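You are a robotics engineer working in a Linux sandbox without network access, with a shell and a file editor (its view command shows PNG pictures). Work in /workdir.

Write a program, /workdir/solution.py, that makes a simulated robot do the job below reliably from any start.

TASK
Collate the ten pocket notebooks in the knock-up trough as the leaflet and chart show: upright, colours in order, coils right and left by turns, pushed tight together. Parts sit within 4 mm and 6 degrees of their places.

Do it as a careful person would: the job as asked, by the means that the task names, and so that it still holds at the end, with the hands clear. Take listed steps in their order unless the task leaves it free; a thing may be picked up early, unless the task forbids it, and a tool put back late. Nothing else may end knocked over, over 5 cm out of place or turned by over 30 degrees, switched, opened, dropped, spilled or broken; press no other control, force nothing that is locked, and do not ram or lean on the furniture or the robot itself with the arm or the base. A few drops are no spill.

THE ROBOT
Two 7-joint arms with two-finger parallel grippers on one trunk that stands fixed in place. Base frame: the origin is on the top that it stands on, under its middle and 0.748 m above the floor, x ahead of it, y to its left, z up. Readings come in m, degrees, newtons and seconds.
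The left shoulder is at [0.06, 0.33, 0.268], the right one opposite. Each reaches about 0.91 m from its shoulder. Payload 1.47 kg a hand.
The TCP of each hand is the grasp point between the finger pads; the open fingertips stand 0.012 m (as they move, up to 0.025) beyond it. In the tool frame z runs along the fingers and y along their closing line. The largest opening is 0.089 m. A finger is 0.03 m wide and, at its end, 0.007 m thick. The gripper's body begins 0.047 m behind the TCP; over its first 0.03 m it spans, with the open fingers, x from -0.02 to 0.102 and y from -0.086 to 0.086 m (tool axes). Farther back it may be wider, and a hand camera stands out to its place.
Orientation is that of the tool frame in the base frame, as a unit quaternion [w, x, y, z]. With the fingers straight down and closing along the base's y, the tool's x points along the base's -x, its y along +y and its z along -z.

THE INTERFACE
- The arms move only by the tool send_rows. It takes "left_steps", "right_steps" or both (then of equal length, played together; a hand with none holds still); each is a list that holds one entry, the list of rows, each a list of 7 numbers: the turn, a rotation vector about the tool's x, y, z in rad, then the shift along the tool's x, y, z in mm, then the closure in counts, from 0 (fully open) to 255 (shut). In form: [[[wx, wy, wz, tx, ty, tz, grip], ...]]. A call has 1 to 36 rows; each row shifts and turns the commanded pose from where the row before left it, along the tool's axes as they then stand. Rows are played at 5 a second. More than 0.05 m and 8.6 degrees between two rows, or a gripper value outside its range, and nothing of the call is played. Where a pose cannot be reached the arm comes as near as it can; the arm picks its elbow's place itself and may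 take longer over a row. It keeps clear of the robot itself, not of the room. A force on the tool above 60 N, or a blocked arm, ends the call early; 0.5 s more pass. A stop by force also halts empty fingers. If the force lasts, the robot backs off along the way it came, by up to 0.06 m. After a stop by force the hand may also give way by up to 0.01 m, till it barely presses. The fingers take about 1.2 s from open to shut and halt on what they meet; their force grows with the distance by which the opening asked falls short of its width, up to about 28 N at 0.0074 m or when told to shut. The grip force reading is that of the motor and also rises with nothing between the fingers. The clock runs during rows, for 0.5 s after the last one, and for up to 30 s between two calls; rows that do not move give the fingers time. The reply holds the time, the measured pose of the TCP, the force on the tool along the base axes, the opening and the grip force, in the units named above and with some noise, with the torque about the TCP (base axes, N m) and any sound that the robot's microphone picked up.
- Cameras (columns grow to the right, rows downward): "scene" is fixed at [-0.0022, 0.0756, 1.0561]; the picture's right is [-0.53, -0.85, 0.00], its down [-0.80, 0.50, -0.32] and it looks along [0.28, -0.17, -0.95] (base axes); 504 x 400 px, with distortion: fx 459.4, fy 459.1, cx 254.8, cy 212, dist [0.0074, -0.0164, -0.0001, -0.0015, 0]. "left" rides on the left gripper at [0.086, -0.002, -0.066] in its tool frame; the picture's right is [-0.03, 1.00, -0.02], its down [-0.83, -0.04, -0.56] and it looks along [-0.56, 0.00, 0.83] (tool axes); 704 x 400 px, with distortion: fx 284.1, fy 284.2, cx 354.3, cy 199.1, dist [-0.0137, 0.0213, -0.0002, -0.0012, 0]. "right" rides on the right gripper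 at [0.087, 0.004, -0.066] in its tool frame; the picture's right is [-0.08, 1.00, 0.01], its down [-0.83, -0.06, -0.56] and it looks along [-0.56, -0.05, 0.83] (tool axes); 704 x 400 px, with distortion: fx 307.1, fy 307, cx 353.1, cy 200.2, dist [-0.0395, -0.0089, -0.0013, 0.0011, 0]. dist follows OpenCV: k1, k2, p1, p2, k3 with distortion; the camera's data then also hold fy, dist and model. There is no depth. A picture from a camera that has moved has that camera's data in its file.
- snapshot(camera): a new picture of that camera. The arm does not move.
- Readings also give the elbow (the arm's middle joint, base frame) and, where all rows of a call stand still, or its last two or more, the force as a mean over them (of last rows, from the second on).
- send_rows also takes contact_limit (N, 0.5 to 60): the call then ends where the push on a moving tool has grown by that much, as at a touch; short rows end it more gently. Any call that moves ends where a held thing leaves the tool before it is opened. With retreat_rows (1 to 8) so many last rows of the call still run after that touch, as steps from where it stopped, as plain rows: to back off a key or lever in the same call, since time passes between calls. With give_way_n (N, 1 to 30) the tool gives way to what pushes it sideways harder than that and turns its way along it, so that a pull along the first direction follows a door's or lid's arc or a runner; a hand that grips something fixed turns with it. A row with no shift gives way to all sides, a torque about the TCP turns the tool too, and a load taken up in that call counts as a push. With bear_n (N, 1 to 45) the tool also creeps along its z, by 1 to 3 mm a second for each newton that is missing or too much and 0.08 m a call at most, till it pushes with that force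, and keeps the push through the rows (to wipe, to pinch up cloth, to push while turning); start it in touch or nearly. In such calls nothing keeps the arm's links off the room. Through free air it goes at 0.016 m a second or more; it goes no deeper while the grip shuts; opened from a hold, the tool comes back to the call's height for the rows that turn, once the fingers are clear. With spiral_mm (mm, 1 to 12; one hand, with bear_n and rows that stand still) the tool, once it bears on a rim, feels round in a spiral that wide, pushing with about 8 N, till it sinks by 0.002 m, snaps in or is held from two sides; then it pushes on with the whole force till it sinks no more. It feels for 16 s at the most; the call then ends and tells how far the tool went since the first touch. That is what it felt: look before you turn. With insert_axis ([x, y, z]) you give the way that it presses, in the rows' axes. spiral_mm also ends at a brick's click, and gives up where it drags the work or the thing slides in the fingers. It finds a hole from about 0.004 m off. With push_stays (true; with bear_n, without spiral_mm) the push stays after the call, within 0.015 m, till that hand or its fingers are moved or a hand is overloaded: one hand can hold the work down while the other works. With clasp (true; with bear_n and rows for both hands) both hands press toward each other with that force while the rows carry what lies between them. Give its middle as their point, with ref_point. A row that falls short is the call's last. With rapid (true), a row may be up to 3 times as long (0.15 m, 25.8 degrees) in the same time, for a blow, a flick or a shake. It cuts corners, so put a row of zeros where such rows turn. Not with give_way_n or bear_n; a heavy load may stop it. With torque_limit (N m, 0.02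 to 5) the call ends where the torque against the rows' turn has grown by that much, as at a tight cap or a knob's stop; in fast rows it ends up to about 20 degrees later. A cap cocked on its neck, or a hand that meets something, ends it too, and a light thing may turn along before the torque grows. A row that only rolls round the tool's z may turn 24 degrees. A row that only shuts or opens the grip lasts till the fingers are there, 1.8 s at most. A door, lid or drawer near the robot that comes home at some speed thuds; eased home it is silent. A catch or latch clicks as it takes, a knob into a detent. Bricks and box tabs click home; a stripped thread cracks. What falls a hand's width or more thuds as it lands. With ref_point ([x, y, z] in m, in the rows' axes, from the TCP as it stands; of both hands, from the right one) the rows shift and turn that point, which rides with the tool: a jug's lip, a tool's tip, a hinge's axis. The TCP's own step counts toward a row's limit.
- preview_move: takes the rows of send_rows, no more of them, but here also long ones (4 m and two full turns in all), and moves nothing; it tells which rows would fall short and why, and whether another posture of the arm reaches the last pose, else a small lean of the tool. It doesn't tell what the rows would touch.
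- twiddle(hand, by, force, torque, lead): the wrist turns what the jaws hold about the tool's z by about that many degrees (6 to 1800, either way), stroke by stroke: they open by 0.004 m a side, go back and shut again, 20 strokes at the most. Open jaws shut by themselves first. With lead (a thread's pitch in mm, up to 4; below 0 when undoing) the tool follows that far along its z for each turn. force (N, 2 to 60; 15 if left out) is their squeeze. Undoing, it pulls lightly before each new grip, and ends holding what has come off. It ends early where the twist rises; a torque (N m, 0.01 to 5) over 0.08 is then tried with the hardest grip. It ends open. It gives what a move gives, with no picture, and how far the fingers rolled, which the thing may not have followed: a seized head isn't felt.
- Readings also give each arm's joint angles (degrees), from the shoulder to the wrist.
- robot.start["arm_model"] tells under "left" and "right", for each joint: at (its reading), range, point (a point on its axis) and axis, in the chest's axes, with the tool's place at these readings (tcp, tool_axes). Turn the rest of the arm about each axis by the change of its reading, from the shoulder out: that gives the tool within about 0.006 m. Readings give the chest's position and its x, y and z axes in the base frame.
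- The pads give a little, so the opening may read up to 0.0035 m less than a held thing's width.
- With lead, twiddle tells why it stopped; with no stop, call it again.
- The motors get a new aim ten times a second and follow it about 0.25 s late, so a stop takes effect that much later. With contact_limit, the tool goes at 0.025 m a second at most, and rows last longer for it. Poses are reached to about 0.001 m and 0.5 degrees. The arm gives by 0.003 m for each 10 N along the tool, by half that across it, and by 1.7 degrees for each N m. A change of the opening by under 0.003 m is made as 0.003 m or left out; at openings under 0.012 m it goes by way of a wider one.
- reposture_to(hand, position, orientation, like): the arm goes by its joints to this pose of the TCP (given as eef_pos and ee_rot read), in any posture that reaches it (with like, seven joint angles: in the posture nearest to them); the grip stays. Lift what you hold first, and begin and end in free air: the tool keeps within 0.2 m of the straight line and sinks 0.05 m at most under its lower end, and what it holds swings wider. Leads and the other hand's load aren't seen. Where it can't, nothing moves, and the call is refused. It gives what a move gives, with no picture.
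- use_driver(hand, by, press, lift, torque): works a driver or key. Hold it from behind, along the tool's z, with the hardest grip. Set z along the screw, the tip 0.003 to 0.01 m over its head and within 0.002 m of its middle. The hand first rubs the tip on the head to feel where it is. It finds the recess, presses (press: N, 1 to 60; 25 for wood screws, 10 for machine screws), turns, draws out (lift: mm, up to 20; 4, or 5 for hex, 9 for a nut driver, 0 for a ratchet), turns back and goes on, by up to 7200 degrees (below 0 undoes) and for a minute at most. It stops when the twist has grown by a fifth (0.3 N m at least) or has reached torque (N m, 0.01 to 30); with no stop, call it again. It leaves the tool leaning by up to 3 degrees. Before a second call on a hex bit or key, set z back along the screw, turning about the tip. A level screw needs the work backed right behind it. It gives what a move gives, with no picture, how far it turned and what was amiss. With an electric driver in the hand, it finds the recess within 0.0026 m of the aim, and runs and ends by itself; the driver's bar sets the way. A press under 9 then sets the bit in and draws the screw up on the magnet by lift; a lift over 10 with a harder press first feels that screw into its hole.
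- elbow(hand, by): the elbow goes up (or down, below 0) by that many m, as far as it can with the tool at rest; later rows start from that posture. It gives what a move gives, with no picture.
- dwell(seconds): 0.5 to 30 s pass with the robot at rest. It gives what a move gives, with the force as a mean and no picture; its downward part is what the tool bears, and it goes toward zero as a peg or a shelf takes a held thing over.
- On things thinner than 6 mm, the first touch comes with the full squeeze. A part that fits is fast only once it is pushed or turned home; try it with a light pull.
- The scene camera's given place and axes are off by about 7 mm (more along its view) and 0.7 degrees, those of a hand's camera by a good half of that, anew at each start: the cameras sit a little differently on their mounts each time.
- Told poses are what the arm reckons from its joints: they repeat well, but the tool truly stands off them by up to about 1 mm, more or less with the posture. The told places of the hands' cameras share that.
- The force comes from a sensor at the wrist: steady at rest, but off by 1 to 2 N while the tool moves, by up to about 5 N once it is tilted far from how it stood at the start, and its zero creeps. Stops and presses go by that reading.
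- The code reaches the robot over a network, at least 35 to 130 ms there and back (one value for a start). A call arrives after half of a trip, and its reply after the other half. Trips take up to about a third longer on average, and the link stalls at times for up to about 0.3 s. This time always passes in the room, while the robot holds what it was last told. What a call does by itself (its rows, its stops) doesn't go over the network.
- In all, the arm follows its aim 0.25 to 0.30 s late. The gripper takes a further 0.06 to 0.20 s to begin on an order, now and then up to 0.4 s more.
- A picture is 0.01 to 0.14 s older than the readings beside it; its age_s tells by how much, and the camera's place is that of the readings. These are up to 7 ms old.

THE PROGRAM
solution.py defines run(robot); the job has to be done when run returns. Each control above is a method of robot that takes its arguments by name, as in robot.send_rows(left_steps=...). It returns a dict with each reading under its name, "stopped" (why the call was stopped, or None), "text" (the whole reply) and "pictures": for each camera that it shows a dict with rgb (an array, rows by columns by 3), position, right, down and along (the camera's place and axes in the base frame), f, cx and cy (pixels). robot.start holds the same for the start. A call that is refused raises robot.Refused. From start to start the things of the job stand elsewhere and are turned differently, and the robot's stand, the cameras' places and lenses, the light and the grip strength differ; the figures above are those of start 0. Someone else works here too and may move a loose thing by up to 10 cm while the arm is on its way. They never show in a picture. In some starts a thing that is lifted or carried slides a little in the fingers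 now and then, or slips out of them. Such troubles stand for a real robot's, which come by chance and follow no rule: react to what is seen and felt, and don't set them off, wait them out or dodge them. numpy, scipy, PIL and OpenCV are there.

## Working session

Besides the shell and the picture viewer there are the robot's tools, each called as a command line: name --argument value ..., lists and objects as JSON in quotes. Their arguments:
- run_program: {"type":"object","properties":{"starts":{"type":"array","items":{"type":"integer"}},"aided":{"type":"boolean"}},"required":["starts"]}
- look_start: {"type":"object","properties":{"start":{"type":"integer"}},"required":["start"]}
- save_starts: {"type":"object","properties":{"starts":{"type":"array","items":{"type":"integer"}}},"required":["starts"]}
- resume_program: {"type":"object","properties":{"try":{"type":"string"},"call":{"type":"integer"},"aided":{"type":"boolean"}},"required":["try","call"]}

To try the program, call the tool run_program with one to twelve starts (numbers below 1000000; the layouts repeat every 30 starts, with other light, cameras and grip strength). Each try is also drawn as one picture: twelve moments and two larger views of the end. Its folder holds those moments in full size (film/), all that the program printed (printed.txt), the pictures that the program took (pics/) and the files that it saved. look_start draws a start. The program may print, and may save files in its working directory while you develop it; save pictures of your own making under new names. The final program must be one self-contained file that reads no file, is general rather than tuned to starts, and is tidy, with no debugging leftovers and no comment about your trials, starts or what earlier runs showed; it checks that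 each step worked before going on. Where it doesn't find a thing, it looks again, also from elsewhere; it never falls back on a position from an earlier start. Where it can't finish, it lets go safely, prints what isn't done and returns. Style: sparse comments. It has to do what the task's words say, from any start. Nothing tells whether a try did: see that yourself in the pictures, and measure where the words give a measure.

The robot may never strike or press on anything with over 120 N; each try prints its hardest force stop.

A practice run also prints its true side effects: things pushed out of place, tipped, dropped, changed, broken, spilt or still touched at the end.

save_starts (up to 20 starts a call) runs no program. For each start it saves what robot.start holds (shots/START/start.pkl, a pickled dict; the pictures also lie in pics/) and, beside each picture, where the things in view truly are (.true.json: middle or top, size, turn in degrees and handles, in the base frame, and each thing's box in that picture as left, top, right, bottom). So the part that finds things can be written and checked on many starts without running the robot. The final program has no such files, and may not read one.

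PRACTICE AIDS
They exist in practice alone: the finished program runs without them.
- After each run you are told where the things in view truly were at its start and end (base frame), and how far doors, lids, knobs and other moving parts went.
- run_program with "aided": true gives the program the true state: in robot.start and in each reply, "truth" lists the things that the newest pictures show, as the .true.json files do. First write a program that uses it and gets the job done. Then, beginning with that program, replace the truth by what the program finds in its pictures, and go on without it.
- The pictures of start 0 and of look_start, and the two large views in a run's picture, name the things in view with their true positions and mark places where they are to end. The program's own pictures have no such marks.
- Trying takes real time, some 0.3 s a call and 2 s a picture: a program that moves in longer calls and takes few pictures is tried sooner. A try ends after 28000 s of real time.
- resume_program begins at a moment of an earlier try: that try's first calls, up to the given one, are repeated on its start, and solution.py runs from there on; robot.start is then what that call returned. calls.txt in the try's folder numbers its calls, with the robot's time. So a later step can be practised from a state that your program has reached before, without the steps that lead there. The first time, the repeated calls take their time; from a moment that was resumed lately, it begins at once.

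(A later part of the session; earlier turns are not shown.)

```bash
cd /workdir && cat src/a_geometry.py src/b_world.py src/f_arm.py
```

```text
"""Collate ten pocket notebooks in the knock-up trough, in the order of the chart.

Frames (metres, 4x4 matrices):
  bench     midway between the racks, level with their plates; x to the boards, y left, z up
  trough    where floor and back board meet; x into the board, z up along it
  notebook  its middle; x from front cover to back cover, y to the coil, z to its head
"""
import collections
import contextlib
import copy
import functools
import itertools

import cv2
import numpy as np
from scipy.optimize import linear_sum_assignment, nnls
from scipy.spatial.transform import Rotation

X, Y, Z = np.eye(3)
inv = np.linalg.inv
norm = np.linalg.norm


# ---------------------------------------------------------------- geometry

def unit(v):
    v = np.asarray(v, float)
    return v / np.maximum(norm(v, axis=-1, keepdims=True), 1e-12)


def frame(origin=(0, 0, 0), axes=np.eye(3)):
    m = np.eye(4)
    m[:3, :3], m[:3, 3] = axes, origin
    return m


def turn(axis, degrees):
    return frame(axes=cv2.Rodrigues(np.radians(degrees) * np.asarray(axis, float))[0])


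def nudge(change):
    """The frame for a shift (3 numbers) and a rotation vector (3 more)."""
    return frame(change[:3], cv2.Rodrigues(np.array(change[3:6], float))[0])


def apply(m, points):
    return np.asarray(points, float) @ m[:3, :3].T + m[:3, 3]


def spread_over(poses, points):
    """The points as they lie in each of the poses."""
    return points @ poses[:, :3, :3].transpose(0, 2, 1) + poses[:, None, :3, 3]


def difference(a, b):
    """Shift and rotation vector from a to b, in a's axes."""
    d = inv(a) @ b
    return d[:3, 3], Rotation.from_matrix(d[:3, :3]).as_rotvec()


def apart(a, b):
    """About how far a notebook's corners move from one pose to the other."""
    return norm((a - b) * (0, 0.04, 0.06, 1))


def between(a, b, step, degrees=8.0):
    """Poses on the straight way from a to b, b among them."""
    shift, spin = difference(a, b)
    n = int(max(norm(shift) / step, np.degrees(norm(spin)) / degrees)) + 1
    return [a @ nudge(np.r_[shift, spin] * (i + 1) / n) for i in range(n)]


def facing(origin, z, y):
    """The frame with this z axis whose y axis is as near to `y` as can be."""
    x = unit(np.cross(y, z))
    return frame(origin, np.array([x, np.cross(unit(z), x), unit(z)]).T)


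def lattice(*ticks):
    return np.stack(np.meshgrid(*ticks, indexing="ij"), -1).reshape(-1, len(ticks))


class Box:
    def __init__(self, kind, pose, xs, ys, zs, padding=0.0, hues=None):
        limits = np.sort(np.array([xs, ys, zs], float))
        self.kind, self.padding, self.hues = kind, padding, hues
        self.pose = pose @ frame(limits.mean(1))
        self.half = (limits[:, 1] - limits[:, 0]) / 2

    def local(self, points):
        return (points - self.pose[:3, 3]) @ self.pose[:3, :3]

    def distance(self, points):
        d = np.abs(self.local(points)) - self.half
        return norm(np.maximum(d, 0), axis=-1) + np.minimum(d.max(-1), 0) - self.padding

    def hit(self, origin, rays, grow=0.0):
        """How many ray lengths away each ray enters the box."""
        o, d = self.local(origin), rays @ self.pose[:3, :3] + 1e-12
        a, b = (-self.half - grow - o) / d, (self.half + grow - o) / d
        near, far = np.minimum(a, b).max(-1), np.maximum(a, b).min(-1)
        return np.where((near < far) & (near > 0), near, np.inf)

    def edges(self, step):
        """Spots along the twelve edges, in half sizes, and each one's direction."""
        spots, directions = [], []
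        for axis in range(3):
            n = max(1, round(2 * self.half[axis] / step))
            ticks = [(-1, 1)] * 3
            ticks[axis] = (np.arange(n) + 0.5) * 2 / n - 1
            spots.append(lattice(*ticks))
            directions += [np.eye(3)[axis]] * 4 * n
        return np.vstack(spots), np.array(directions)

    def skin(self, step):
        points = lattice(*[np.linspace(-1, 1, int(2 * h / step) + 2) for h in self.half])
        return apply(self.pose, points[np.abs(points).max(1) == 1] * self.half)


def capsule(a, b, radius):
    return Box("robot", facing(a, b - a, X + Y / 99), (0, 0), (0, 0), (0, norm(b - a)), radius)


def on_boxes(boxes, owner, spots):
    poses, halves = np.array([box.pose for box in boxes])[owner], np.array([box.half for box in boxes])[owner]
    return np.einsum("nij,nj->ni", poses[:, :3, :3], spots * halves) + poses[:, :3, 3]


def clearance(points, boxes, radii=0.0):
    """The least distance from the balls to the boxes; exact up to 0.05 m."""
    middle = points.mean(0)
    spread = np.max(norm(points - middle, axis=1) + radii) + 0.05
    return min([np.min(box.distance(points) - radii) for box in boxes
                if box.distance(middle) < spread] + [0.05])


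# ---------------------------------------------------------------- shapes

RACK_Y = 0.2
SLOTS_X = (-80, -40, 0, 40, 80)
TROUGH_TILT = 20.0
CHART_TILT = 35.5
WOOD, COVER = "wood", "cover"
WOOD_HUES = (30, 40)


class Bench:
    """The fixtures and the room. Sizes are in mm at scale 1; pose and scale are measured."""

    def __init__(self, pose, scale):
        self.pose, self.scale = pose, scale
        self.mm = mm = scale / 1000
        self.thick, self.wide, self.high = 8 * mm, 79 * mm, 124 * mm
        self.trough = pose @ frame((29.5 * mm, 0, 13.3 * mm)) @ turn(Y, TROUGH_TILT)
        self.fixtures = [self.box(WOOD, self.trough, (0, 10), (-50.8, 50.8), (-9.5, 97.9)),
                         self.box(WOOD, self.trough, (-104.2, 0), (-41.2, 41.2), (-9.5, 0))]
        for side in (1, -1):
            rack = pose @ frame((0, side * RACK_Y, 0))
            self.fixtures += [self.box(WOOD, self.trough, (-104.2, 0), (side * 46.2, side * 51.2), (-9.5, 52.4)),
                              self.box(WOOD, self.trough, (-104.2, 0), (side * 41.2, side * 48), (0, 44)),
                              self.box(WOOD, rack, (-105.8, 105.8), (-59, 59), (-9.6, -0.7))]
            self.fixtures += [self.box(WOOD, rack, (x - 9.6, x + 9.6), (-46, 46), (0, 31)) for x in SLOTS_X]
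        self.boards = pose @ frame((0.165, 0, 0.062)) @ turn(Y, CHART_TILT)
        self.table = Box("table", pose, (-1, 1), (-1, 1), (-0.1, -10 * mm))
        self.room = [self.table,
                     self.box("steel", pose, (-85, 85), (-69.5, 69.5), (-10, -0.7)),
                     self.box("steel", pose, (-62, 25), (-42, 42), (-4, 8)),
                     self.box("steel", pose, (-62, -25), (-42, 42), (8, 28)),
                     Box("boards", pose, (0.166, 0.4), (-0.43, 0.43), (0.052, 0.064), padding=0.012),
                     Box("boards", self.boards, (0, 0.03), (-0.43, 0.43), (0.015, 0.36)),
                     Box("shelves", pose, (-1.2, -0.58), (0.1, 0.8), (-1, 2)),
                     Box("wall", pose, (0.41, 0.6), (-2, 2), (-1, 2)),
                     Box("wall", pose, (-2, 2), (0.575, 0.8), (-1, 2))]
        self.room += [Box("boards", pose, (0.165, 0.4), (y - 0.012, y + 0.012), (-0.01, 0.04))
                      for y in (-0.42, 0, 0.42)]

    def box(self, kind, pose, *limits, hues=None):
        return Box(kind, pose, *np.multiply(limits, self.mm), hues=hues)

    def notebook(self, pose, hues=None):
        return self.box(COVER, pose, (-4, 4), (-39.5, 39.5), (-62, 62), hues=hues)

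    def pages(self, pose):
        """A notebook without its coil."""
        return self.box(COVER, pose, (-4, 4), (-39.5, 36.3), (-62, 62))

    def slot(self, index, lean=0.0):
        """A notebook's pose in a slot, coil left; the left rack's come first."""
        pivot = frame((SLOTS_X[index % 5] * self.mm, RACK_Y if index < 5 else -RACK_Y, 15 * self.mm))
        return self.pose @ pivot @ turn(Y, lean) @ frame((0, 0, 47 * self.mm))

    def place(self, index, coil_side, lean=0.0, gap=0.0):
        """A notebook's place in the pack; with `lean`, tipped forward on its front foot."""
        foot = self.trough @ frame((-(index + 1) * self.thick - gap, 0, 0))
        return foot @ turn(Y, -lean) @ frame((self.thick / 2, 0, self.high / 2)) @ turn(Z, 90 - 90 * coil_side)


def fingertip(opening):
    """How far the fingertips stand beyond the TCP."""
    return np.sqrt(0.055 ** 2 - (opening / 2 - 0.009) ** 2) - 0.030


def finger_boxes(tool, opening):
    tip, y = fingertip(opening), opening / 2
    parts = ((0.015, 0.007, 0, 0.018), (0.015, 0.011, 0.018, 0.029), (0.015, 0.019, 0.029, 0.042),
             (0.014, 0.034, 0.042, 0.066), (0.008, 0.053 - 0.09 * opening, 0.052, 0.09))
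    return [Box("robot", tool, (-x, x), (side * y, side * (y + thick)), (tip - a, tip - b))
            for side in (1, -1) for x, thick, a, b in parts]


def body_boxes(tool):
    """The gripper's housing, its plug, the camera's bracket and the camera."""
    parts = (((-0.029, 0.029), 0.054, (-0.08, -0.044)), ((-0.038, 0.038), 0.054, (-0.175, -0.08)),
             ((-0.062, -0.038), 0.022, (-0.117, -0.076)), ((0.038, 0.07), 0.01, (-0.125, -0.083)),
             ((0.068, 0.124), 0.0265, (-0.099, -0.049)))
    return [Box("robot", tool, xs, (-y, y), zs) for xs, y, zs in parts]


@functools.lru_cache(None)
def hand_skin(opening):
    """Points all over the hand, in the tool's frame."""
    return np.vstack([box.skin(0.008) for box in finger_boxes(np.eye(4), opening)]
                     + [box.skin(0.014) for box in body_boxes(np.eye(4))])


# ---------------------------------------------------------------- the arms

OPEN, SHUT = 0.0887, 0.0
PARKED = np.array([35.0, 0, 0, 25, 0, 115, 0])


class Mishap(Exception):
    """A step did not work; the job goes on after a new look."""


class Stuck(Exception):
    """The job cannot be finished."""


class Arm:
    """One arm. `book` is what it holds, and `grasp` the tool's pose in that notebook's frame."""

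    def __init__(self, robot, side):
        self.robot, self.side = robot, side
        start, model = robot.start, robot.start["arm_model"][side]
        chest = frame(start["chest position"], np.transpose(start["chest axes"]))
        self.points, self.axes = apply(chest, model["point"]), unit(model["axis"] @ chest[:3, :3].T)
        self.zero = np.array(model["at"])
        self.limits = model["range"] + np.outer((8, 4, 8, 8, 8, 4, 8), (1, -1))
        self.flange = chest @ frame(model["tcp"], np.transpose(model["tool_axes"]))
        self.book = self.grasp = None
        self.asked, self.bumps = OPEN, 0
        self.read(start)
        self.came_from = self.joints
        self.camera = inv(self.tool) @ camera_pose(start["pictures"][side])

    def read(self, reply):
        w, *xyz = reply[self.side + "_ee_rot"]
        self.tool = frame(reply[self.side + "_eef_pos"], Rotation.from_quat([*xyz, w]).as_matrix())
        self.joints = np.array(reply[self.side + "_joint angles"], float)
        self.opening = reply[self.side + "_opening"]
        self.force, self.torque = np.array([reply[self.side + "_ft_force"], reply[self.side + "_wrist_torque"]])

    def moment_about(self, point):
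        return self.torque + np.cross(self.tool[:3, 3] - point, self.force)

    def chain(self, joints):
        """A point on each joint's axis, the axes and the tool's pose."""
        moved, points, axes = np.eye(4), [], []
        for point, axis, angle in zip(self.points, self.axes, joints - self.zero):
            points.append(apply(moved, point))
            axes.append(moved[:3, :3] @ axis)
            step = turn(axis, angle)
            step[:3, 3] = point - step[:3, :3] @ point
            moved = moved @ step
        return np.array(points), np.array(axes), moved @ self.flange

    def solve(self, tool, joints):
        """Joint angles near `joints`, the third one kept, that give this pose; or None."""
        joints, used = np.array(joints, float), [0, 1, 3, 4, 5, 6]
        for _ in range(20):
            points, axes, now = self.chain(joints)
            error = np.r_[tool[:3, 3] - now[:3, 3], cv2.Rodrigues(tool[:3, :3] @ now[:3, :3].T)[0][:, 0]]
            if norm(error) < 0.0003:
                joints = (joints + 180) % 360 - 180
                return joints if np.all((self.limits[:, 0] < joints) & (joints < self.limits[:, 1])) else None
            slopes = np.hstack([np.cross(axes, now[:3, 3] - points), axes])[used]
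            step = np.linalg.solve(slopes @ slopes.T + 1e-4 * np.eye(6), slopes @ error)
            joints[used] += np.degrees(step) / max(1, np.abs(step).max() / 0.5)
        return None

    def postures(self, tool):
        """Joint angles that give this pose, with the elbow upright first."""
        outward = tool[:3, 3] - 0.25 * tool[:3, 2] - self.points[0]
        heading = np.degrees(np.arctan2(outward[1], outward[0])) * self.axes[0, 2]
        for swivel in (0, 35, -35):
            seed = np.array([heading - swivel, -10, swivel, 115, 0, 70, 0])
            wrist = inv(self.chain(seed)[2]) @ tool
            roll = np.degrees(np.arctan2(wrist[1, 0] - wrist[0, 1], wrist[0, 0] + wrist[1, 1]))
            seed[6] = roll * (self.axes[6] @ self.flange[:3, 2])
            joints = self.solve(tool, seed)
            if joints is not None:
                yield joints

    def pillar(self):
        return capsule(self.points[0] * (1, 1, 0), self.points[0], 0.05)

    def shoulder(self, joints):
        """The shoulder's housing and the upper arm, which leaves it with a crank to the side."""
        points, axes, _ = self.chain(joints)
        side, up = axes[1] * axes[0, 2], unit(points[2] - points[0])
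        bends = points[0] + [-0.015 * side, 0.07 * side, 0.07 * side + 0.12 * up, 0.12 * up, 0.28 * up]
        return [capsule(a, b, 0.06) for a, b in zip(bends, bends[1:])]

    def limbs(self, joints):
        """Upper arm, forearm and wrist, each as two ends and a radius."""
        points, _, tool = self.chain(joints)
        shoulder, elbow, wrist = points[[0, 3, 5]]
        return [(shoulder, elbow, 0.08), (elbow, wrist, 0.065), (apply(tool, -0.25 * Z), apply(tool, -0.15 * Z), 0.05)]

    def boxes(self, joints, opening):
        tool = self.chain(joints)[2]
        return ([self.pillar()] + [capsule(*limb) for limb in self.limbs(joints)] + self.shoulder(joints)
                + body_boxes(tool) + finger_boxes(tool, opening))

    def clearance(self, joints, boxes):
        """How far the limbs stay from the boxes."""
        limbs = self.limbs(joints)
        balls = np.vstack([np.linspace(a, b, 7) for a, b, _ in limbs])
        return clearance(balls, boxes, np.repeat([r for *_, r in limbs], 7))

    def rows(self, poses, step):
        counts = np.interp(self.asked, (0, 0.012, 0.0227, 0.0369, 0.054, OPEN), (255, 220, 190, 150, 100, 0))
        way = [self.tool]
        for pose in poses:
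            way += between(way[-1], pose, step)
        changes = [difference(a, b) for a, b in zip(way, way[1:])]
        return [np.r_[spin, 1000 * shift].round(6).tolist() + [round(counts)] for shift, spin in changes]

    def follow(self, reply, may_touch=False):
        """Take in a move's reply; True if the move ended at a touch."""
        self.read(reply)
        stopped = reply["stopped"] or ""
        emptied = "left the tool" in stopped
        if self.book and self.asked == SHUT and (emptied or self.opening < 0.003):
            self.book.sure, self.book.fell, self.book = False, True, None
            raise Mishap("a notebook slipped out of the fingers")
        if stopped and not (may_touch or emptied):
            self.bumps += 1
            raise (Mishap if self.bumps < 3 else Stuck)(stopped)
        return bool(stopped)

    def can_move(self, *poses):
        text = self.robot.preview_move(**{self.side + "_steps": [self.rows(poses, 0.04)[:36]]})["text"]
        return "every row is in reach" in text

    def move(self, *poses, step=0.04, **options):
        """Go through the poses in straight lines; True if the move ended at a touch."""
        rows = self.rows(poses, step)
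        for i in range(0, len(rows), 36):
            reply = self.robot.send_rows(**{self.side + "_steps": [rows[i:i + 36]]}, **options)
            if self.follow(reply, "contact_limit" in options):
                return True
        return False

    def jaws(self, opening):
        if opening != self.asked:
            self.asked = opening
            self.move(self.tool)

    def let_go(self, opening):
        self.jaws(opening)
        book, self.book = self.book, None
        return book

    def swing(self, tool, joints, halvings=2):
        """Go to the pose by the joints, in parts if the robot refuses the whole; False if it refuses those."""
        *xyz, w = Rotation.from_matrix(tool[:3, :3]).as_quat().tolist()
        self.came_from = self.joints
        try:
            halted = self.follow(self.robot.reposture_to(hand=self.side, position=tool[:3, 3].tolist(),
                                                         orientation=[w, *xyz], like=joints.tolist()))
        except self.robot.Refused:
            midway = (self.joints + joints) / 2
            return (halvings > 0 and self.swing(self.chain(midway)[2], midway, halvings - 1)
                    and self.swing(tool, joints, halvings - 1))
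        return not halted or halvings > 0 and self.swing(tool, joints, halvings - 1)
```

```bash
cd /workdir && cat src/e_search.py dev/harness.py dev/drops.py dev/t32.py dev/sum.py dev/mkresume.py
```

```text
# ---------------------------------------------------------------- a notebook astray

Match = collections.namedtuple("Match", "worth pose support score")


def palette(hues, grey):
    """How a surface's pixels spread over 90 hues by 10 saturations, if a share of them is grey."""
    hue, saturation = lattice(np.arange(2, 360, 4), np.arange(0.05, 1, 0.1)).T
    vivid = np.exp(-0.5 * (hue_gap(hue[:, None], np.array(hues)).min(1) / (16 - 9 * saturation)) ** 2)
    if hues is WOOD_HUES:
        vivid *= np.exp(-0.5 * ((saturation - 0.55) / 0.15) ** 2)
    else:
        vivid *= np.clip(saturation - 0.2, 0, 0.6)
    dull = np.exp(-saturation / 0.07)
    return (1 - grey) * vivid / vivid.sum() + grey * dull / dull.sum() + 0.0003


class Search:
    """Looks for one notebook by its hues, in pictures of a scene that is otherwise known."""

    def __init__(self, pictures, bench, hues, boxes):
        self.pictures, self.bench, self.boxes = pictures, bench, boxes
        self.maps = [self.weigh(picture, palette(hues, 0.2)) for picture in pictures]
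        self.spots = lattice([0], np.linspace(-35, 32, 8), np.linspace(-57, 57, 12)) * bench.mm

    def weigh(self, picture, cover):
        """Per second pixel: the log odds of the cover against what should show there, and its distance."""
        bins = (picture.hue // 4 % 90 * 10 + picture.saturation * 10)[::2, ::2].astype(int)
        depth, index, _ = picture.cast(2.0 * lattice(*map(range, bins.shape))[:, ::-1], self.boxes)
        usual = np.zeros(bins.shape)
        for i in np.unique(index):
            box = self.boxes[i]
            grey = {WOOD: 0.1, COVER: 0.3, "boards": 0.6}.get(box.kind, 1)
            near = cv2.dilate(np.uint8(index == i).reshape(bins.shape), np.ones((3, 3)))
            usual = np.maximum(usual, near * palette(box.hues if box.kind == COVER else WOOD_HUES, grey)[bins])
            if box.kind == "boards":  # what is printed on them must not pass for a notebook
                depth[index == i] -= 0.05
        odds = np.clip(np.log(cover[bins] / usual), -2, 2) * picture.free[::2, ::2]
        return np.float32(odds), np.float32(depth.reshape(bins.shape))

    def at(self, view, points):
        picture, (odds, depth) = self.pictures[view], self.maps[view]
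        pixels = picture.project(points) / 2
        return sample(odds, pixels) * (norm(points - picture.eye, axis=-1) < sample(depth, pixels) + 0.004)

    def score(self, poses):
        """The evidence on each pose's covers; little from flat angles, where they glare."""
        total = np.zeros(len(poses))
        flat = spread_over(poses, self.spots)
        for view, picture in enumerate(self.pictures):
            sight = picture.eye - poses[:, :3, 3]
            square = np.sum(unit(sight) * poses[:, :3, 0], 1)
            points = flat + np.sign(square)[:, None, None] * poses[:, None, :3, 0] * self.bench.thick / 2
            odds = np.maximum(self.at(view, points), -4 * square[:, None] ** 2).mean(1)
            total += odds * np.abs(square) * (0.3 / np.maximum(norm(sight, axis=1), 0.2)) ** 2
        return total

    def best_pose(self):
        """Breed poses from the likeliest middles about the bench."""
        middles = apply(self.bench.pose, lattice(np.arange(-0.4, 0.25, 0.01), np.arange(-0.55, 0.55, 0.01),
                                                 np.arange(-0.004, 0.15, 0.012)))
        random, count = np.random.default_rng(len(self.pictures)), 1500
        votes = sum(np.maximum(self.at(view, middles), -0.5) for view in range(len(self.pictures)))
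        poses = np.tile(np.eye(4), (3 * count, 1, 1))
        poses[:, :3, 3] = random.choice(middles[np.argsort(-votes)[:150]], len(poses))
        poses[:, :3, :3] = Rotation.from_quat(random.normal(size=(len(poses), 4))).as_matrix()
        for spread, kept in zip(np.geomspace(0.012, 0.001, 24), np.geomspace(300, 20, 24).astype(int)):
            best = poses[np.argsort(-self.score(poses))[:kept]]
            steps = random.normal(size=(count, 6)) * spread * random.uniform(0.2, 1.2, (count, 1))
            steps[::10, 3] = random.uniform(-0.1, 0.1, count // 10)
            changes = np.tile(np.eye(4), (count, 1, 1))
            changes[:, :3, 3], changes[:, :3, :3] = steps[:, :3], Rotation.from_rotvec(18 * steps[:, 3:]).as_matrix()
            poses = np.vstack([best, random.choice(best, count) @ changes])
        return best[0]

    def fitted(self, pose, reach):
        pose, support = fit_notebook(self.pictures, self.bench, pose, self.boxes, (reach, 5, 4, 3, 2, 2))
        score = self.score(pose[None])[0]
        return Match(score * support ** 2, pose, support, score)

    def find(self, expected):
        """The notebook's likeliest pose, and whether the pictures really show it there."""
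        def better(*matches):
            return max(matches, key=lambda match: match.worth * (1.05 if match is matches[0] else 1))

        best = self.fitted(expected, 5)
        if best.support < 0.9 or best.score < 0.03:
            best = better(best, self.fitted(self.best_pose(), 8))
            for axis in (Z, Y):
                best = better(best, *[self.fitted(best.pose @ frame(shift * axis), 7)
                                      for shift in (-0.02, -0.01, 0.01, 0.02)])
        middle = frame(-1.6 * self.bench.mm * Y)
        ways = [best.pose @ middle @ turn(axis, 180) @ inv(middle) for axis in (0 * X, X, Y, Z)]
        log("find", len(self.pictures), round(best.support, 2), round(best.score, 2), np.array([self.marks(w) for w in ways]))
        pose = max(ways, key=lambda way: self.marks(way) + 0.4 * (norm(difference(expected, way)[1]) < 0.5))
        return pose, best.support > 0.65 and best.score > 0.03

    def marks(self, pose):
        """How well the title on the front, the label on the back and the coil bear this pose out."""
        total = coil_evidence(self.pictures, self.bench, pose, self.boxes)
        for picture in self.pictures:
            square = unit(picture.eye - pose[:3, 3]) @ pose[:3, 0]
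            spots = lattice([4 * np.sign(square)], np.arange(-14, 13), (20, 56, 33, 37, 41, 46, 47.5, 49))
            points = apply(pose, spots * self.bench.mm)
            seen = picture.sees(points, self.boxes, 0.001).reshape(-1, 8).all(1)
            if seen.mean() > 0.5:
                rgb = sample(picture.rgb, picture.project(points)).reshape(-1, 8, 3)[seen].mean(0)
                plain, *bands = map(np.mean, np.split(rgb.min(1) / rgb.max(1), (2, 5)))
                label, title = np.clip((bands - plain) / (1.1 - plain) / (0.35, 0.1), 0, 1)
                total += square ** 2 * (5 * label - 2.5 if square > 0 else 2 * min(title, 1 - label) - 1)
        return total




# ======== dev harness
import pickle, time, traceback
np.set_printoptions(suppress=True, precision=1, linewidth=220)
LOG = open('log.txt', 'w')
import builtins
def log(*a): builtins.print(*a, file=LOG, flush=True)
def print(x):
    log("PRINT", x[:140])
    if not x.startswith("Looking"): builtins.print(x)
JOB = []
def state(j):
    return dict(camera=j.right.camera, lcamera=j.left.camera, opening=j.right.opening, E=j.mount_error, white=j.white,
                bench=j.bench and (j.bench.pose, j.bench.scale), books=[(b.pose, b.hues, b.sure) for b in j.books], slots=[b.slot for b in j.books], pack=[j.books.index(b) for b in j.pack],
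                chart=j.chart and [tuple(e) for e in j.chart], joints=(j.right.joints, j.left.joints),
                held=[(a.book and j.books.index(a.book), a.grasp, a.asked, a.opening) for a in (j.right, j.left)])
class Proxy:
    def __init__(s, r):
        s.r = r; s.start = r.start; s.Refused = r.Refused; s.n = 0; s.k = 0; s.truth = None
        pickle.dump(dict(r.start), open('start.pkl', 'wb'))
    def __getattr__(s, name):
        def call(**k):
            s.k += 1
            try: r = getattr(s.r, name)(**k)
            except s.Refused as e:
                log(s.k, name, k.get('hand'), np.round(k.get('like', 0)), 'REFUSED', str(e)[:150]); raise
            h = k.get('hand') or ('left' if 'left_steps' in k else 'right')
            if name == 'snapshot':
                s.truth = r.get('truth')
                pickle.dump(dict(state(JOB[0]), data=r['pictures']['right'], truth=s.truth), open(f's{s.n}.pkl', 'wb')); log(s.k, 'snap', s.n); s.n += 1
            elif name == 'preview_move':
                if 'every row' not in r['text']: log(s.k, 'preview', r['text'][:200])
            else:
                j = JOB[0]; p = np.array(r[h + '_eef_pos']); p = apply(inv(j.bench.pose), p) if j.bench else p
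                log(s.k, name[:6], h[0], r['time'], (p * 1000).round(), np.round(r[h + '_joint angles']), 'F', r[h + '_ft_force'], 'o', r[h + '_opening'], (r['stopped'] or '')[25:75])
            return r
        return call
_init = Job.__init__
def init(s, r): _init(s, r); JOB.append(s)
Job.__init__ = init
def traced(name):
    f = getattr(Job, name)
    def g(s, *a, **k):
        log('>', name, s.robot.k, a[0].side if a and isinstance(a[0], Arm) else '', (round(a[2].cost, 1), round(a[2].width, 3)) if name == 'grip' else ''); t = time.process_time()
        if name != 'grip': pickle.dump(state(s), open(f'k{s.robot.k}.pkl', 'wb'))
        r = f(s, *a, **k)
        if name == 'locate':
            b = a[0]; P = inv(s.bench.pose) @ b.pose; T = [t for t in s.robot.truth or [] if t['name'] == 'pocket notebook']
            tr = min(T, key=lambda t: norm(t['centre'] - b.pose[:3, 3])) if T else None
            log('< LOC', (P[:3, 3] * 1000).round(), 'n', P[:3, 0], 'head', P[:3, 2], 'err', tr and ((b.pose[:3, 3] - tr['centre']) * 1000, tr.get('tilt'), round(np.degrees(np.arccos(P[2, 2])))))
        elif time.process_time() - t > 8 or r is False: log('<', name, r, 'cpu', round(time.process_time() - t))
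        return r
    setattr(Job, name, g)
for _n in ('locate', 'pick', 'grip', 'insert', 'hand_over', 'lay_down', 'push_tight', 'slide'):
    if hasattr(Job, _n): traced(_n)
_run = run
def run(robot):
    t = time.process_time()
    _run(Proxy(robot))
    log('cpu', time.process_time() - t)

# ======== dev: forced drops
P_DROP = 0.6
_get = Proxy.__getattr__
def dropping(s, name):
    call = _get(s, name)
    if name != 'reposture_to': return call
    def f(**k):
        j = JOB[0]; arm = getattr(j, k['hand'])
        if 'rng' not in s.__dict__: s.rng = np.random.default_rng(int(s.start['pictures']['scene']['rgb'].sum()) + SEED); s.done = set()
        if arm.book and id(arm.book) not in s.done:
            s.done.add(id(arm.book))
            if s.rng.random() < P_DROP:
                u = s.rng.uniform(*U_DROP); q0, q1 = arm.joints, np.array(k['like'])
                q = q0 + (q1 - q0) * max(u, 0); T = arm.chain(q)[2]
                if u > 0 and not arm.swing(T, q): return call(**k)
                T2 = arm.chain(q0 + (q1 - q0) * np.clip(u + 28 / np.abs(q1 - q0).max(), 0, 1))[2] if u > 0 else frame(u * 0.6 * Z) @ arm.tool
                arm.asked = 0.0227; rows = arm.rows([T2], 0.04); arm.asked = SHUT
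                for r in rows[:1 if u > 0 else -1]: r[6] = 255
                r = dict(_get(s, 'send_rows')(**{arm.side + '_steps': [rows + [[0] * 6 + [190], [0] * 6 + [255]]]}))
                r['stopped'] = 'the held thing left the tool'; log('DROP', round(u, 2), j.books.index(arm.book)); return r
        return call(**k)
    return f
Proxy.__getattr__ = dropping
SEED = 12; U_DROP = (0.1, 0.95)
from fake import *
from multiprocessing import Pool
def xyy(B,P):
    P=inv(B.pose)@P; return f'({P[0,3]*1e3:.0f},{P[1,3]*1e3:.0f},{P[2,3]*1e3:.0f} y{(np.degrees(np.arctan2(P[1,2],P[0,2]))+90)%180-90:.0f})'
def one(a):
    run,k=a.split(':'); j=restore(run,int(k)); b=[b for b in j.books if b.astray and b not in j.pack][-1]
    t=time.time(); P=Rehearsal(j,b).plans()
    return f"{a} {xyy(j.bench,b.pose)} t{time.time()-t:.0f} "+' | '.join(f"{p:.2f} "+''.join('pd'[s.pressing]+str((s.length*1000*s.ahead@j.bench.pose[:3,:2]).round().astype(int).tolist()) for s in o.strokes)+xyy(j.bench,o.pose) for p,o in P[:2])
CASES='037_start11:491 037_start18:646 037_start18:729 037_start22:508 037_start22:580 037_start26:58 037_start26:139 037_start26:338 037_start28:557 037_start9:352 038_start11:340 038_start18:179 037_start0:428 038_start26:241'.split()
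if __name__=='__main__':
  with Pool(2) as p:
    for x in p.imap(one,sys.argv[1:] or CASES): print(x)
import sys,glob,re
for f in sorted(glob.glob(f'runs/{sys.argv[1]}*/log.txt')):
    o=''
    for l in open(f):
        if l.startswith('DROP'): o+=f' D@{k}:'
        elif re.match(r'\d+ ',l):
            k=l.split()[0]
            if 'held thing left' in l: o+=f'(slip@{k})'
            if 'passed its' in l or 'blocked' in l: o+=f'(BUMP@{k})'
        elif l.startswith('drag'): o+='d' if 'True' in l else 'p'
        elif l.startswith('> grip'): o+='W' if re.search(r'0\.0[78]\d?\)\)',l) else 'g'
        elif l.startswith('> hand'): o+='H'
        elif l.startswith('< hand_over False'): o+='!'
        elif l.startswith('> lay'): o+=f'L@{k}'
        elif l.startswith('placed'): o+=f'[{l.split()[1]}]'
        elif l.startswith('push'): o+='T'
        elif 'not be taken' in l: o+=f'(miss@{k})'
        elif l.startswith('PRINT Not') or l.startswith('PRINT Stuck'): o+=f' STUCK@{k}'
        elif l.startswith('cpu'): o+=' cpu'+l.split()[1].split('.')[0]
    print(f.split('/')[1],o[:420])
import sys,pickle,base64,zlib,os
S=[]
for a in sys.argv[1:]:
    run,k=a.split(':'); st=pickle.load(open(f'runs/{run}/start.pkl','rb')); st.pop('truth',0)
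    for p in st['pictures'].values(): p['rgb']=None
    S.append((st,pickle.load(open(f'runs/{run}/k{k}.pkl','rb')),int(k)))
open('/tmp/res.py','w').write('''
import base64, zlib
STATES = pickle.loads(zlib.decompress(base64.b64decode(%r)))
def run(robot):
    now = robot.start
    st, d, k = min(STATES, key=lambda s: norm(s[1]['joints'][0] - now['right_joint angles']))
    p = Proxy(robot); p.start = st; p.k = k; j = Job(p); pickle.dump(st, open('start.pkl', 'wb'))
    j.bench = Bench(*d['bench']); j.grasps = grasps_for(j.bench); j.chart = [Entry(*e) for e in d['chart']]; j.mount_error, j.white = d['E'], d['white']
    for (P, h, s), S in zip(d['books'], d['slots']):
        b = Notebook(S, h); b.pose = P; b.sure = s; j.books.append(b)
    j.pack = [j.books[i] for i in d['pack']]
    for a, (i, g, asked, o) in zip((j.right, j.left), d['held']):
        a.read(now); a.book = None if i is None else j.books[i]; a.grasp = g; a.asked = asked
    n = len(j.pack); step = j.step; j.step = lambda: len(j.pack) > n or step()
    try: j.collate(); print('ok')
    except Stuck as e: print('Stuck ' + str(e))
'''%base64.b64encode(zlib.compress(pickle.dumps(S))))
os.system('sh build.sh dev/harness.py /tmp/res.py')
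```

```bash
cd /workdir && cat dev/fake.py dev/ed.py; cat dev/see.py; nproc; python3 dev/sum.py 038; grep -n "def fit_notebook" -A32 src/c_vision.py
```

```text
import lib
from lib import *
import kin,time
LOGS=[]
lib.log=lambda *a:LOGS.append(a)
HUES=dict(P=(333,336),R=(355,356),G=(135,135),B=(208,205),U=(320,285),O=(50,32))
class Fake:
    class Refused(Exception): pass
    def __init__(s,n):
        s.start=pickle.load(open(f'shots/{n}/start.pkl','rb')); s.st=dict(s.start); s.A={h:Arm(s,h) for h in ('left','right')}; s.t=0; s.swings=[]; s.width=0.008
    def put(s,h,T,q,stopped=None):
        x=Rotation.from_matrix(T[:3,:3]).as_quat(); s.st.update({h+'_eef_pos':T[:3,3],h+'_ee_rot':[x[3],*x[:3]],h+'_joint angles':q,'stopped':stopped}); return dict(s.st)
    def reposture_to(s,hand,position,orientation,like):
        q0=np.array(s.st[hand+'_joint angles']); s.t+=np.abs(like-q0).max()/48+.7; s.swings.append((hand,q0,np.array(like)))
        return s.put(hand,frame(position,Rotation.from_quat([*orientation[1:],orientation[0]]).as_matrix()),like)
    def preview_move(s,**k): return {'text':'every row is in reach'}
    def dwell(s,**k): return dict(s.st,stopped=None)
    def send_rows(s,left_steps=None,right_steps=None,**k):
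        h='left' if left_steps else 'right'; T=tool_of(s.st,h); q=s.st[h+'_joint angles']
        for r in (left_steps or right_steps)[0]:
            T=T@nudge([*np.array(r[3:6])/1000,*r[:3]]); s.t+=.2
        q=s.A[h].solve(T,q); assert q is not None,'rows out of reach'
        s.st[h+'_opening']=s.width if r[6]==255 else float(np.interp(r[6],(0,100,150,190,220,255),(OPEN,.054,.0369,.0227,.012,0)))
        return s.put(h,T,q)
def fake_job(n):
    r=Fake(n); j=Job(r); C,s=kin.cell(n); j.snapshot=lambda:None
    g=j.grip
    def grip(arm,book,grasp,way): r.width=grasp.width; LOGS.append(('grip',arm.side,round(grasp.cost,1))); return g(arm,book,grasp,way)
    j.grip=grip
    j.park(j.left); e,a=OVERVIEWS[0]; T=facing(e,np.subtract(a,e),X)@inv(j.right.camera); j.right.swing(T,next(j.right.postures(T)))
    j.bench=Bench(C,s); j.grasps=grasps_for(j.bench)
    j.books=[Notebook(j.bench.slot(i,1.6),np.array(HUES[c],float)) for i,c in enumerate('BOPRGUGRPB')]
    j.chart=[Entry(np.array(HUES[c],float),1 if i%2 else -1) for i,c in enumerate('PRGBUGRPOB')]
    return r,j
def restore(run,k):
    d=pickle.load(open(f'runs/{run}/k{k}.pkl','rb')); r=Fake.__new__(Fake)
    r.start=pickle.load(open(f'runs/{run}/start.pkl','rb')); r.st=dict(r.start); r.A={h:Arm(r,h) for h in ('left','right')}; r.t=0; r.swings=[]; r.width=.008
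    j=Job(r); j.snapshot=lambda:None; j.bench=Bench(*d['bench']); j.grasps=grasps_for(j.bench); j.chart=[Entry(*e) for e in d['chart']]
    for (P,h,s),S in zip(d['books'],d['slots']): b=Notebook(S,h); b.pose=P; b.sure=s; j.books.append(b)
    j.pack=[j.books[i] for i in d['pack']]
    for a,q,(i,g,asked,o) in zip((j.right,j.left),d['joints'],d['held']):
        r.st[a.side+'_opening']=o; a.read(r.put(a.side,a.chain(q)[2],q)); a.book=None if i is None else j.books[i]; a.grasp=g; a.asked=asked
    g=j.grip
    def grip(arm,book,grasp,way): r.width=grasp.width; LOGS.append(('grip',arm.side,round(grasp.cost,1))); return g(arm,book,grasp,way)
    j.grip=grip
    return j
def last_k(run): return max(int(re.search(r'k(\d+)',os.path.basename(f))[1]) for f in glob.glob(f'runs/{run}/k*.pkl'))
def sub(f,*pairs):
    import glob
    f=glob.glob('/workdir/src/'+f+'_*.py')[0] if len(f)==1 else f
    s=open(f).read()
    for a,b in zip(pairs[::2],pairs[1::2]):
        if isinstance(a,tuple):
            i=s.index(a[0]); j=s.index(a[1],i+1) if a[1] else len(s); s=s[:i]+b+s[j:]
        else:
            assert a in s,(f,a); s=s.replace(a,b)
    open(f,'w').write(s)
from lib import *
# see.py run:k ... -> last two snapshots before call k
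ims=[]
for a in sys.argv[1:]:
    run,k=a.split(':'); sn=[int(l.split()[2]) for l in open(f'runs/{run}/log.txt') if re.match(r'\d+ snap',l) and int(l.split()[0])<=int(k)]
    for s in sn[-2:]:
        im=np.ascontiguousarray(pickle.load(open(f'runs/{run}/s{s}.pkl','rb'))['data']['rgb'][40:340,190:510,::-1]); cv2.putText(im,a,(3,15),0,.5,(255,255,255),2); ims.append(im)
mont(ims,4,'v/a.png')
2
038_start0 g[0]g[1]g D@66:dWHg[2]g[3]g D@169:gHgHg[4]g[5]g[6]g D@292:WHg[7]g D@356:dWHg[8]g D@434:WHg[9]T cpu258
038_start1 g[0]g[1]Tg D@69:g[2]Tg D@125:WHg[3]g[4]g[5]g[6]g D@237:WHg[7]g[8]g D@332:WHgHg[9]T cpu118
038_start11 g D@26:g[0]g D@75:WHWHg[1]Tg D@153:pWH!L@207WHg[2]Tg[3]Tg D@290:d STUCK@340 cpu151
038_start16 g D@26:g[0]g D@71:WHg[1]g D@137:g(miss@156)g(miss@169)WHgHg[2]g[3]g[4]g D@277:WHgHg[5]g[6]g[7]g[8]g[9]T cpu111
038_start18 g[0]g[1]g D@64:g[2]g D@112:g[3]g D@164:ddpd STUCK@262 cpu164
038_start22 g D@26:WHgHg[0]g D@92:pdpdWHg[1]Tg[2]g D@248:WHg[3]g D@306:WHg[4]g[5]g D@381:WHg[6]g[7]g[8]g[9]T cpu178
038_start26 g[0]g D@45:WHgHg[1]g D@108:g[2]g[3]g[4]g D@188:pdd
038_start28 g[0]g[1]g D@64:gHg[2]g D@122:WHg[3]g[4]g D@195:g[5]g D@243:g[6]g D@295:WHWHWHg[7]g D@384:WHg[8]g D@444:gHg[9]T cpu155
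038_start29 g D@26:g[0]g D@70:g[1]g[2]g D@161:g[3]g D@212:WHg[4]g D@265:WHg[5]g D@331:WHg[6]g[7]g D@402:WHgHg[8]g[9]T cpu171
038_start3 g D@26:gHg[0]g D@104:WHg[1]g D@174:gHg[2]g D@230:g[3]g D@283:WH!L@347WHg[4]g D@406:WHg[5]g D@460:WHg[6]g[7]g[8]g[9]T cpu240
038_start5 g D@26:dWHg[0]g D@104:pWHgWHgWHg[1]g[2]g D@263:WHg[3]g D@316:ddWHg[4]g[5]g D@426:W(miss@444)W(miss@457)W(miss@469)W(miss@481)W(miss@493)W(miss@506)W(miss@519)W(miss@531)pWHg[6]g D@602:WHg[7]g D@669:WHg[8]g STUCK@731 cpu368
038_start9 g[0]g D@45:gHg[1]g[2]g[3]g D@137:WHg[4]g[5]g[6]g D@247:g[7]g D@291:gg[8]g D@384:g(slip@414)g[9]TT cpu144
215:def fit_notebook(pictures, bench, pose, others, reaches):
216-    def model(x):
217-        return [bench.pages(pose @ nudge(x))], [picture.pose for picture in pictures]
218-
219-    x, support = fit(pictures, model, others, np.zeros(6), [0.002] * 3 + [0.04] * 3, reaches)
220-    return pose @ nudge(x), support
221-
222-
```

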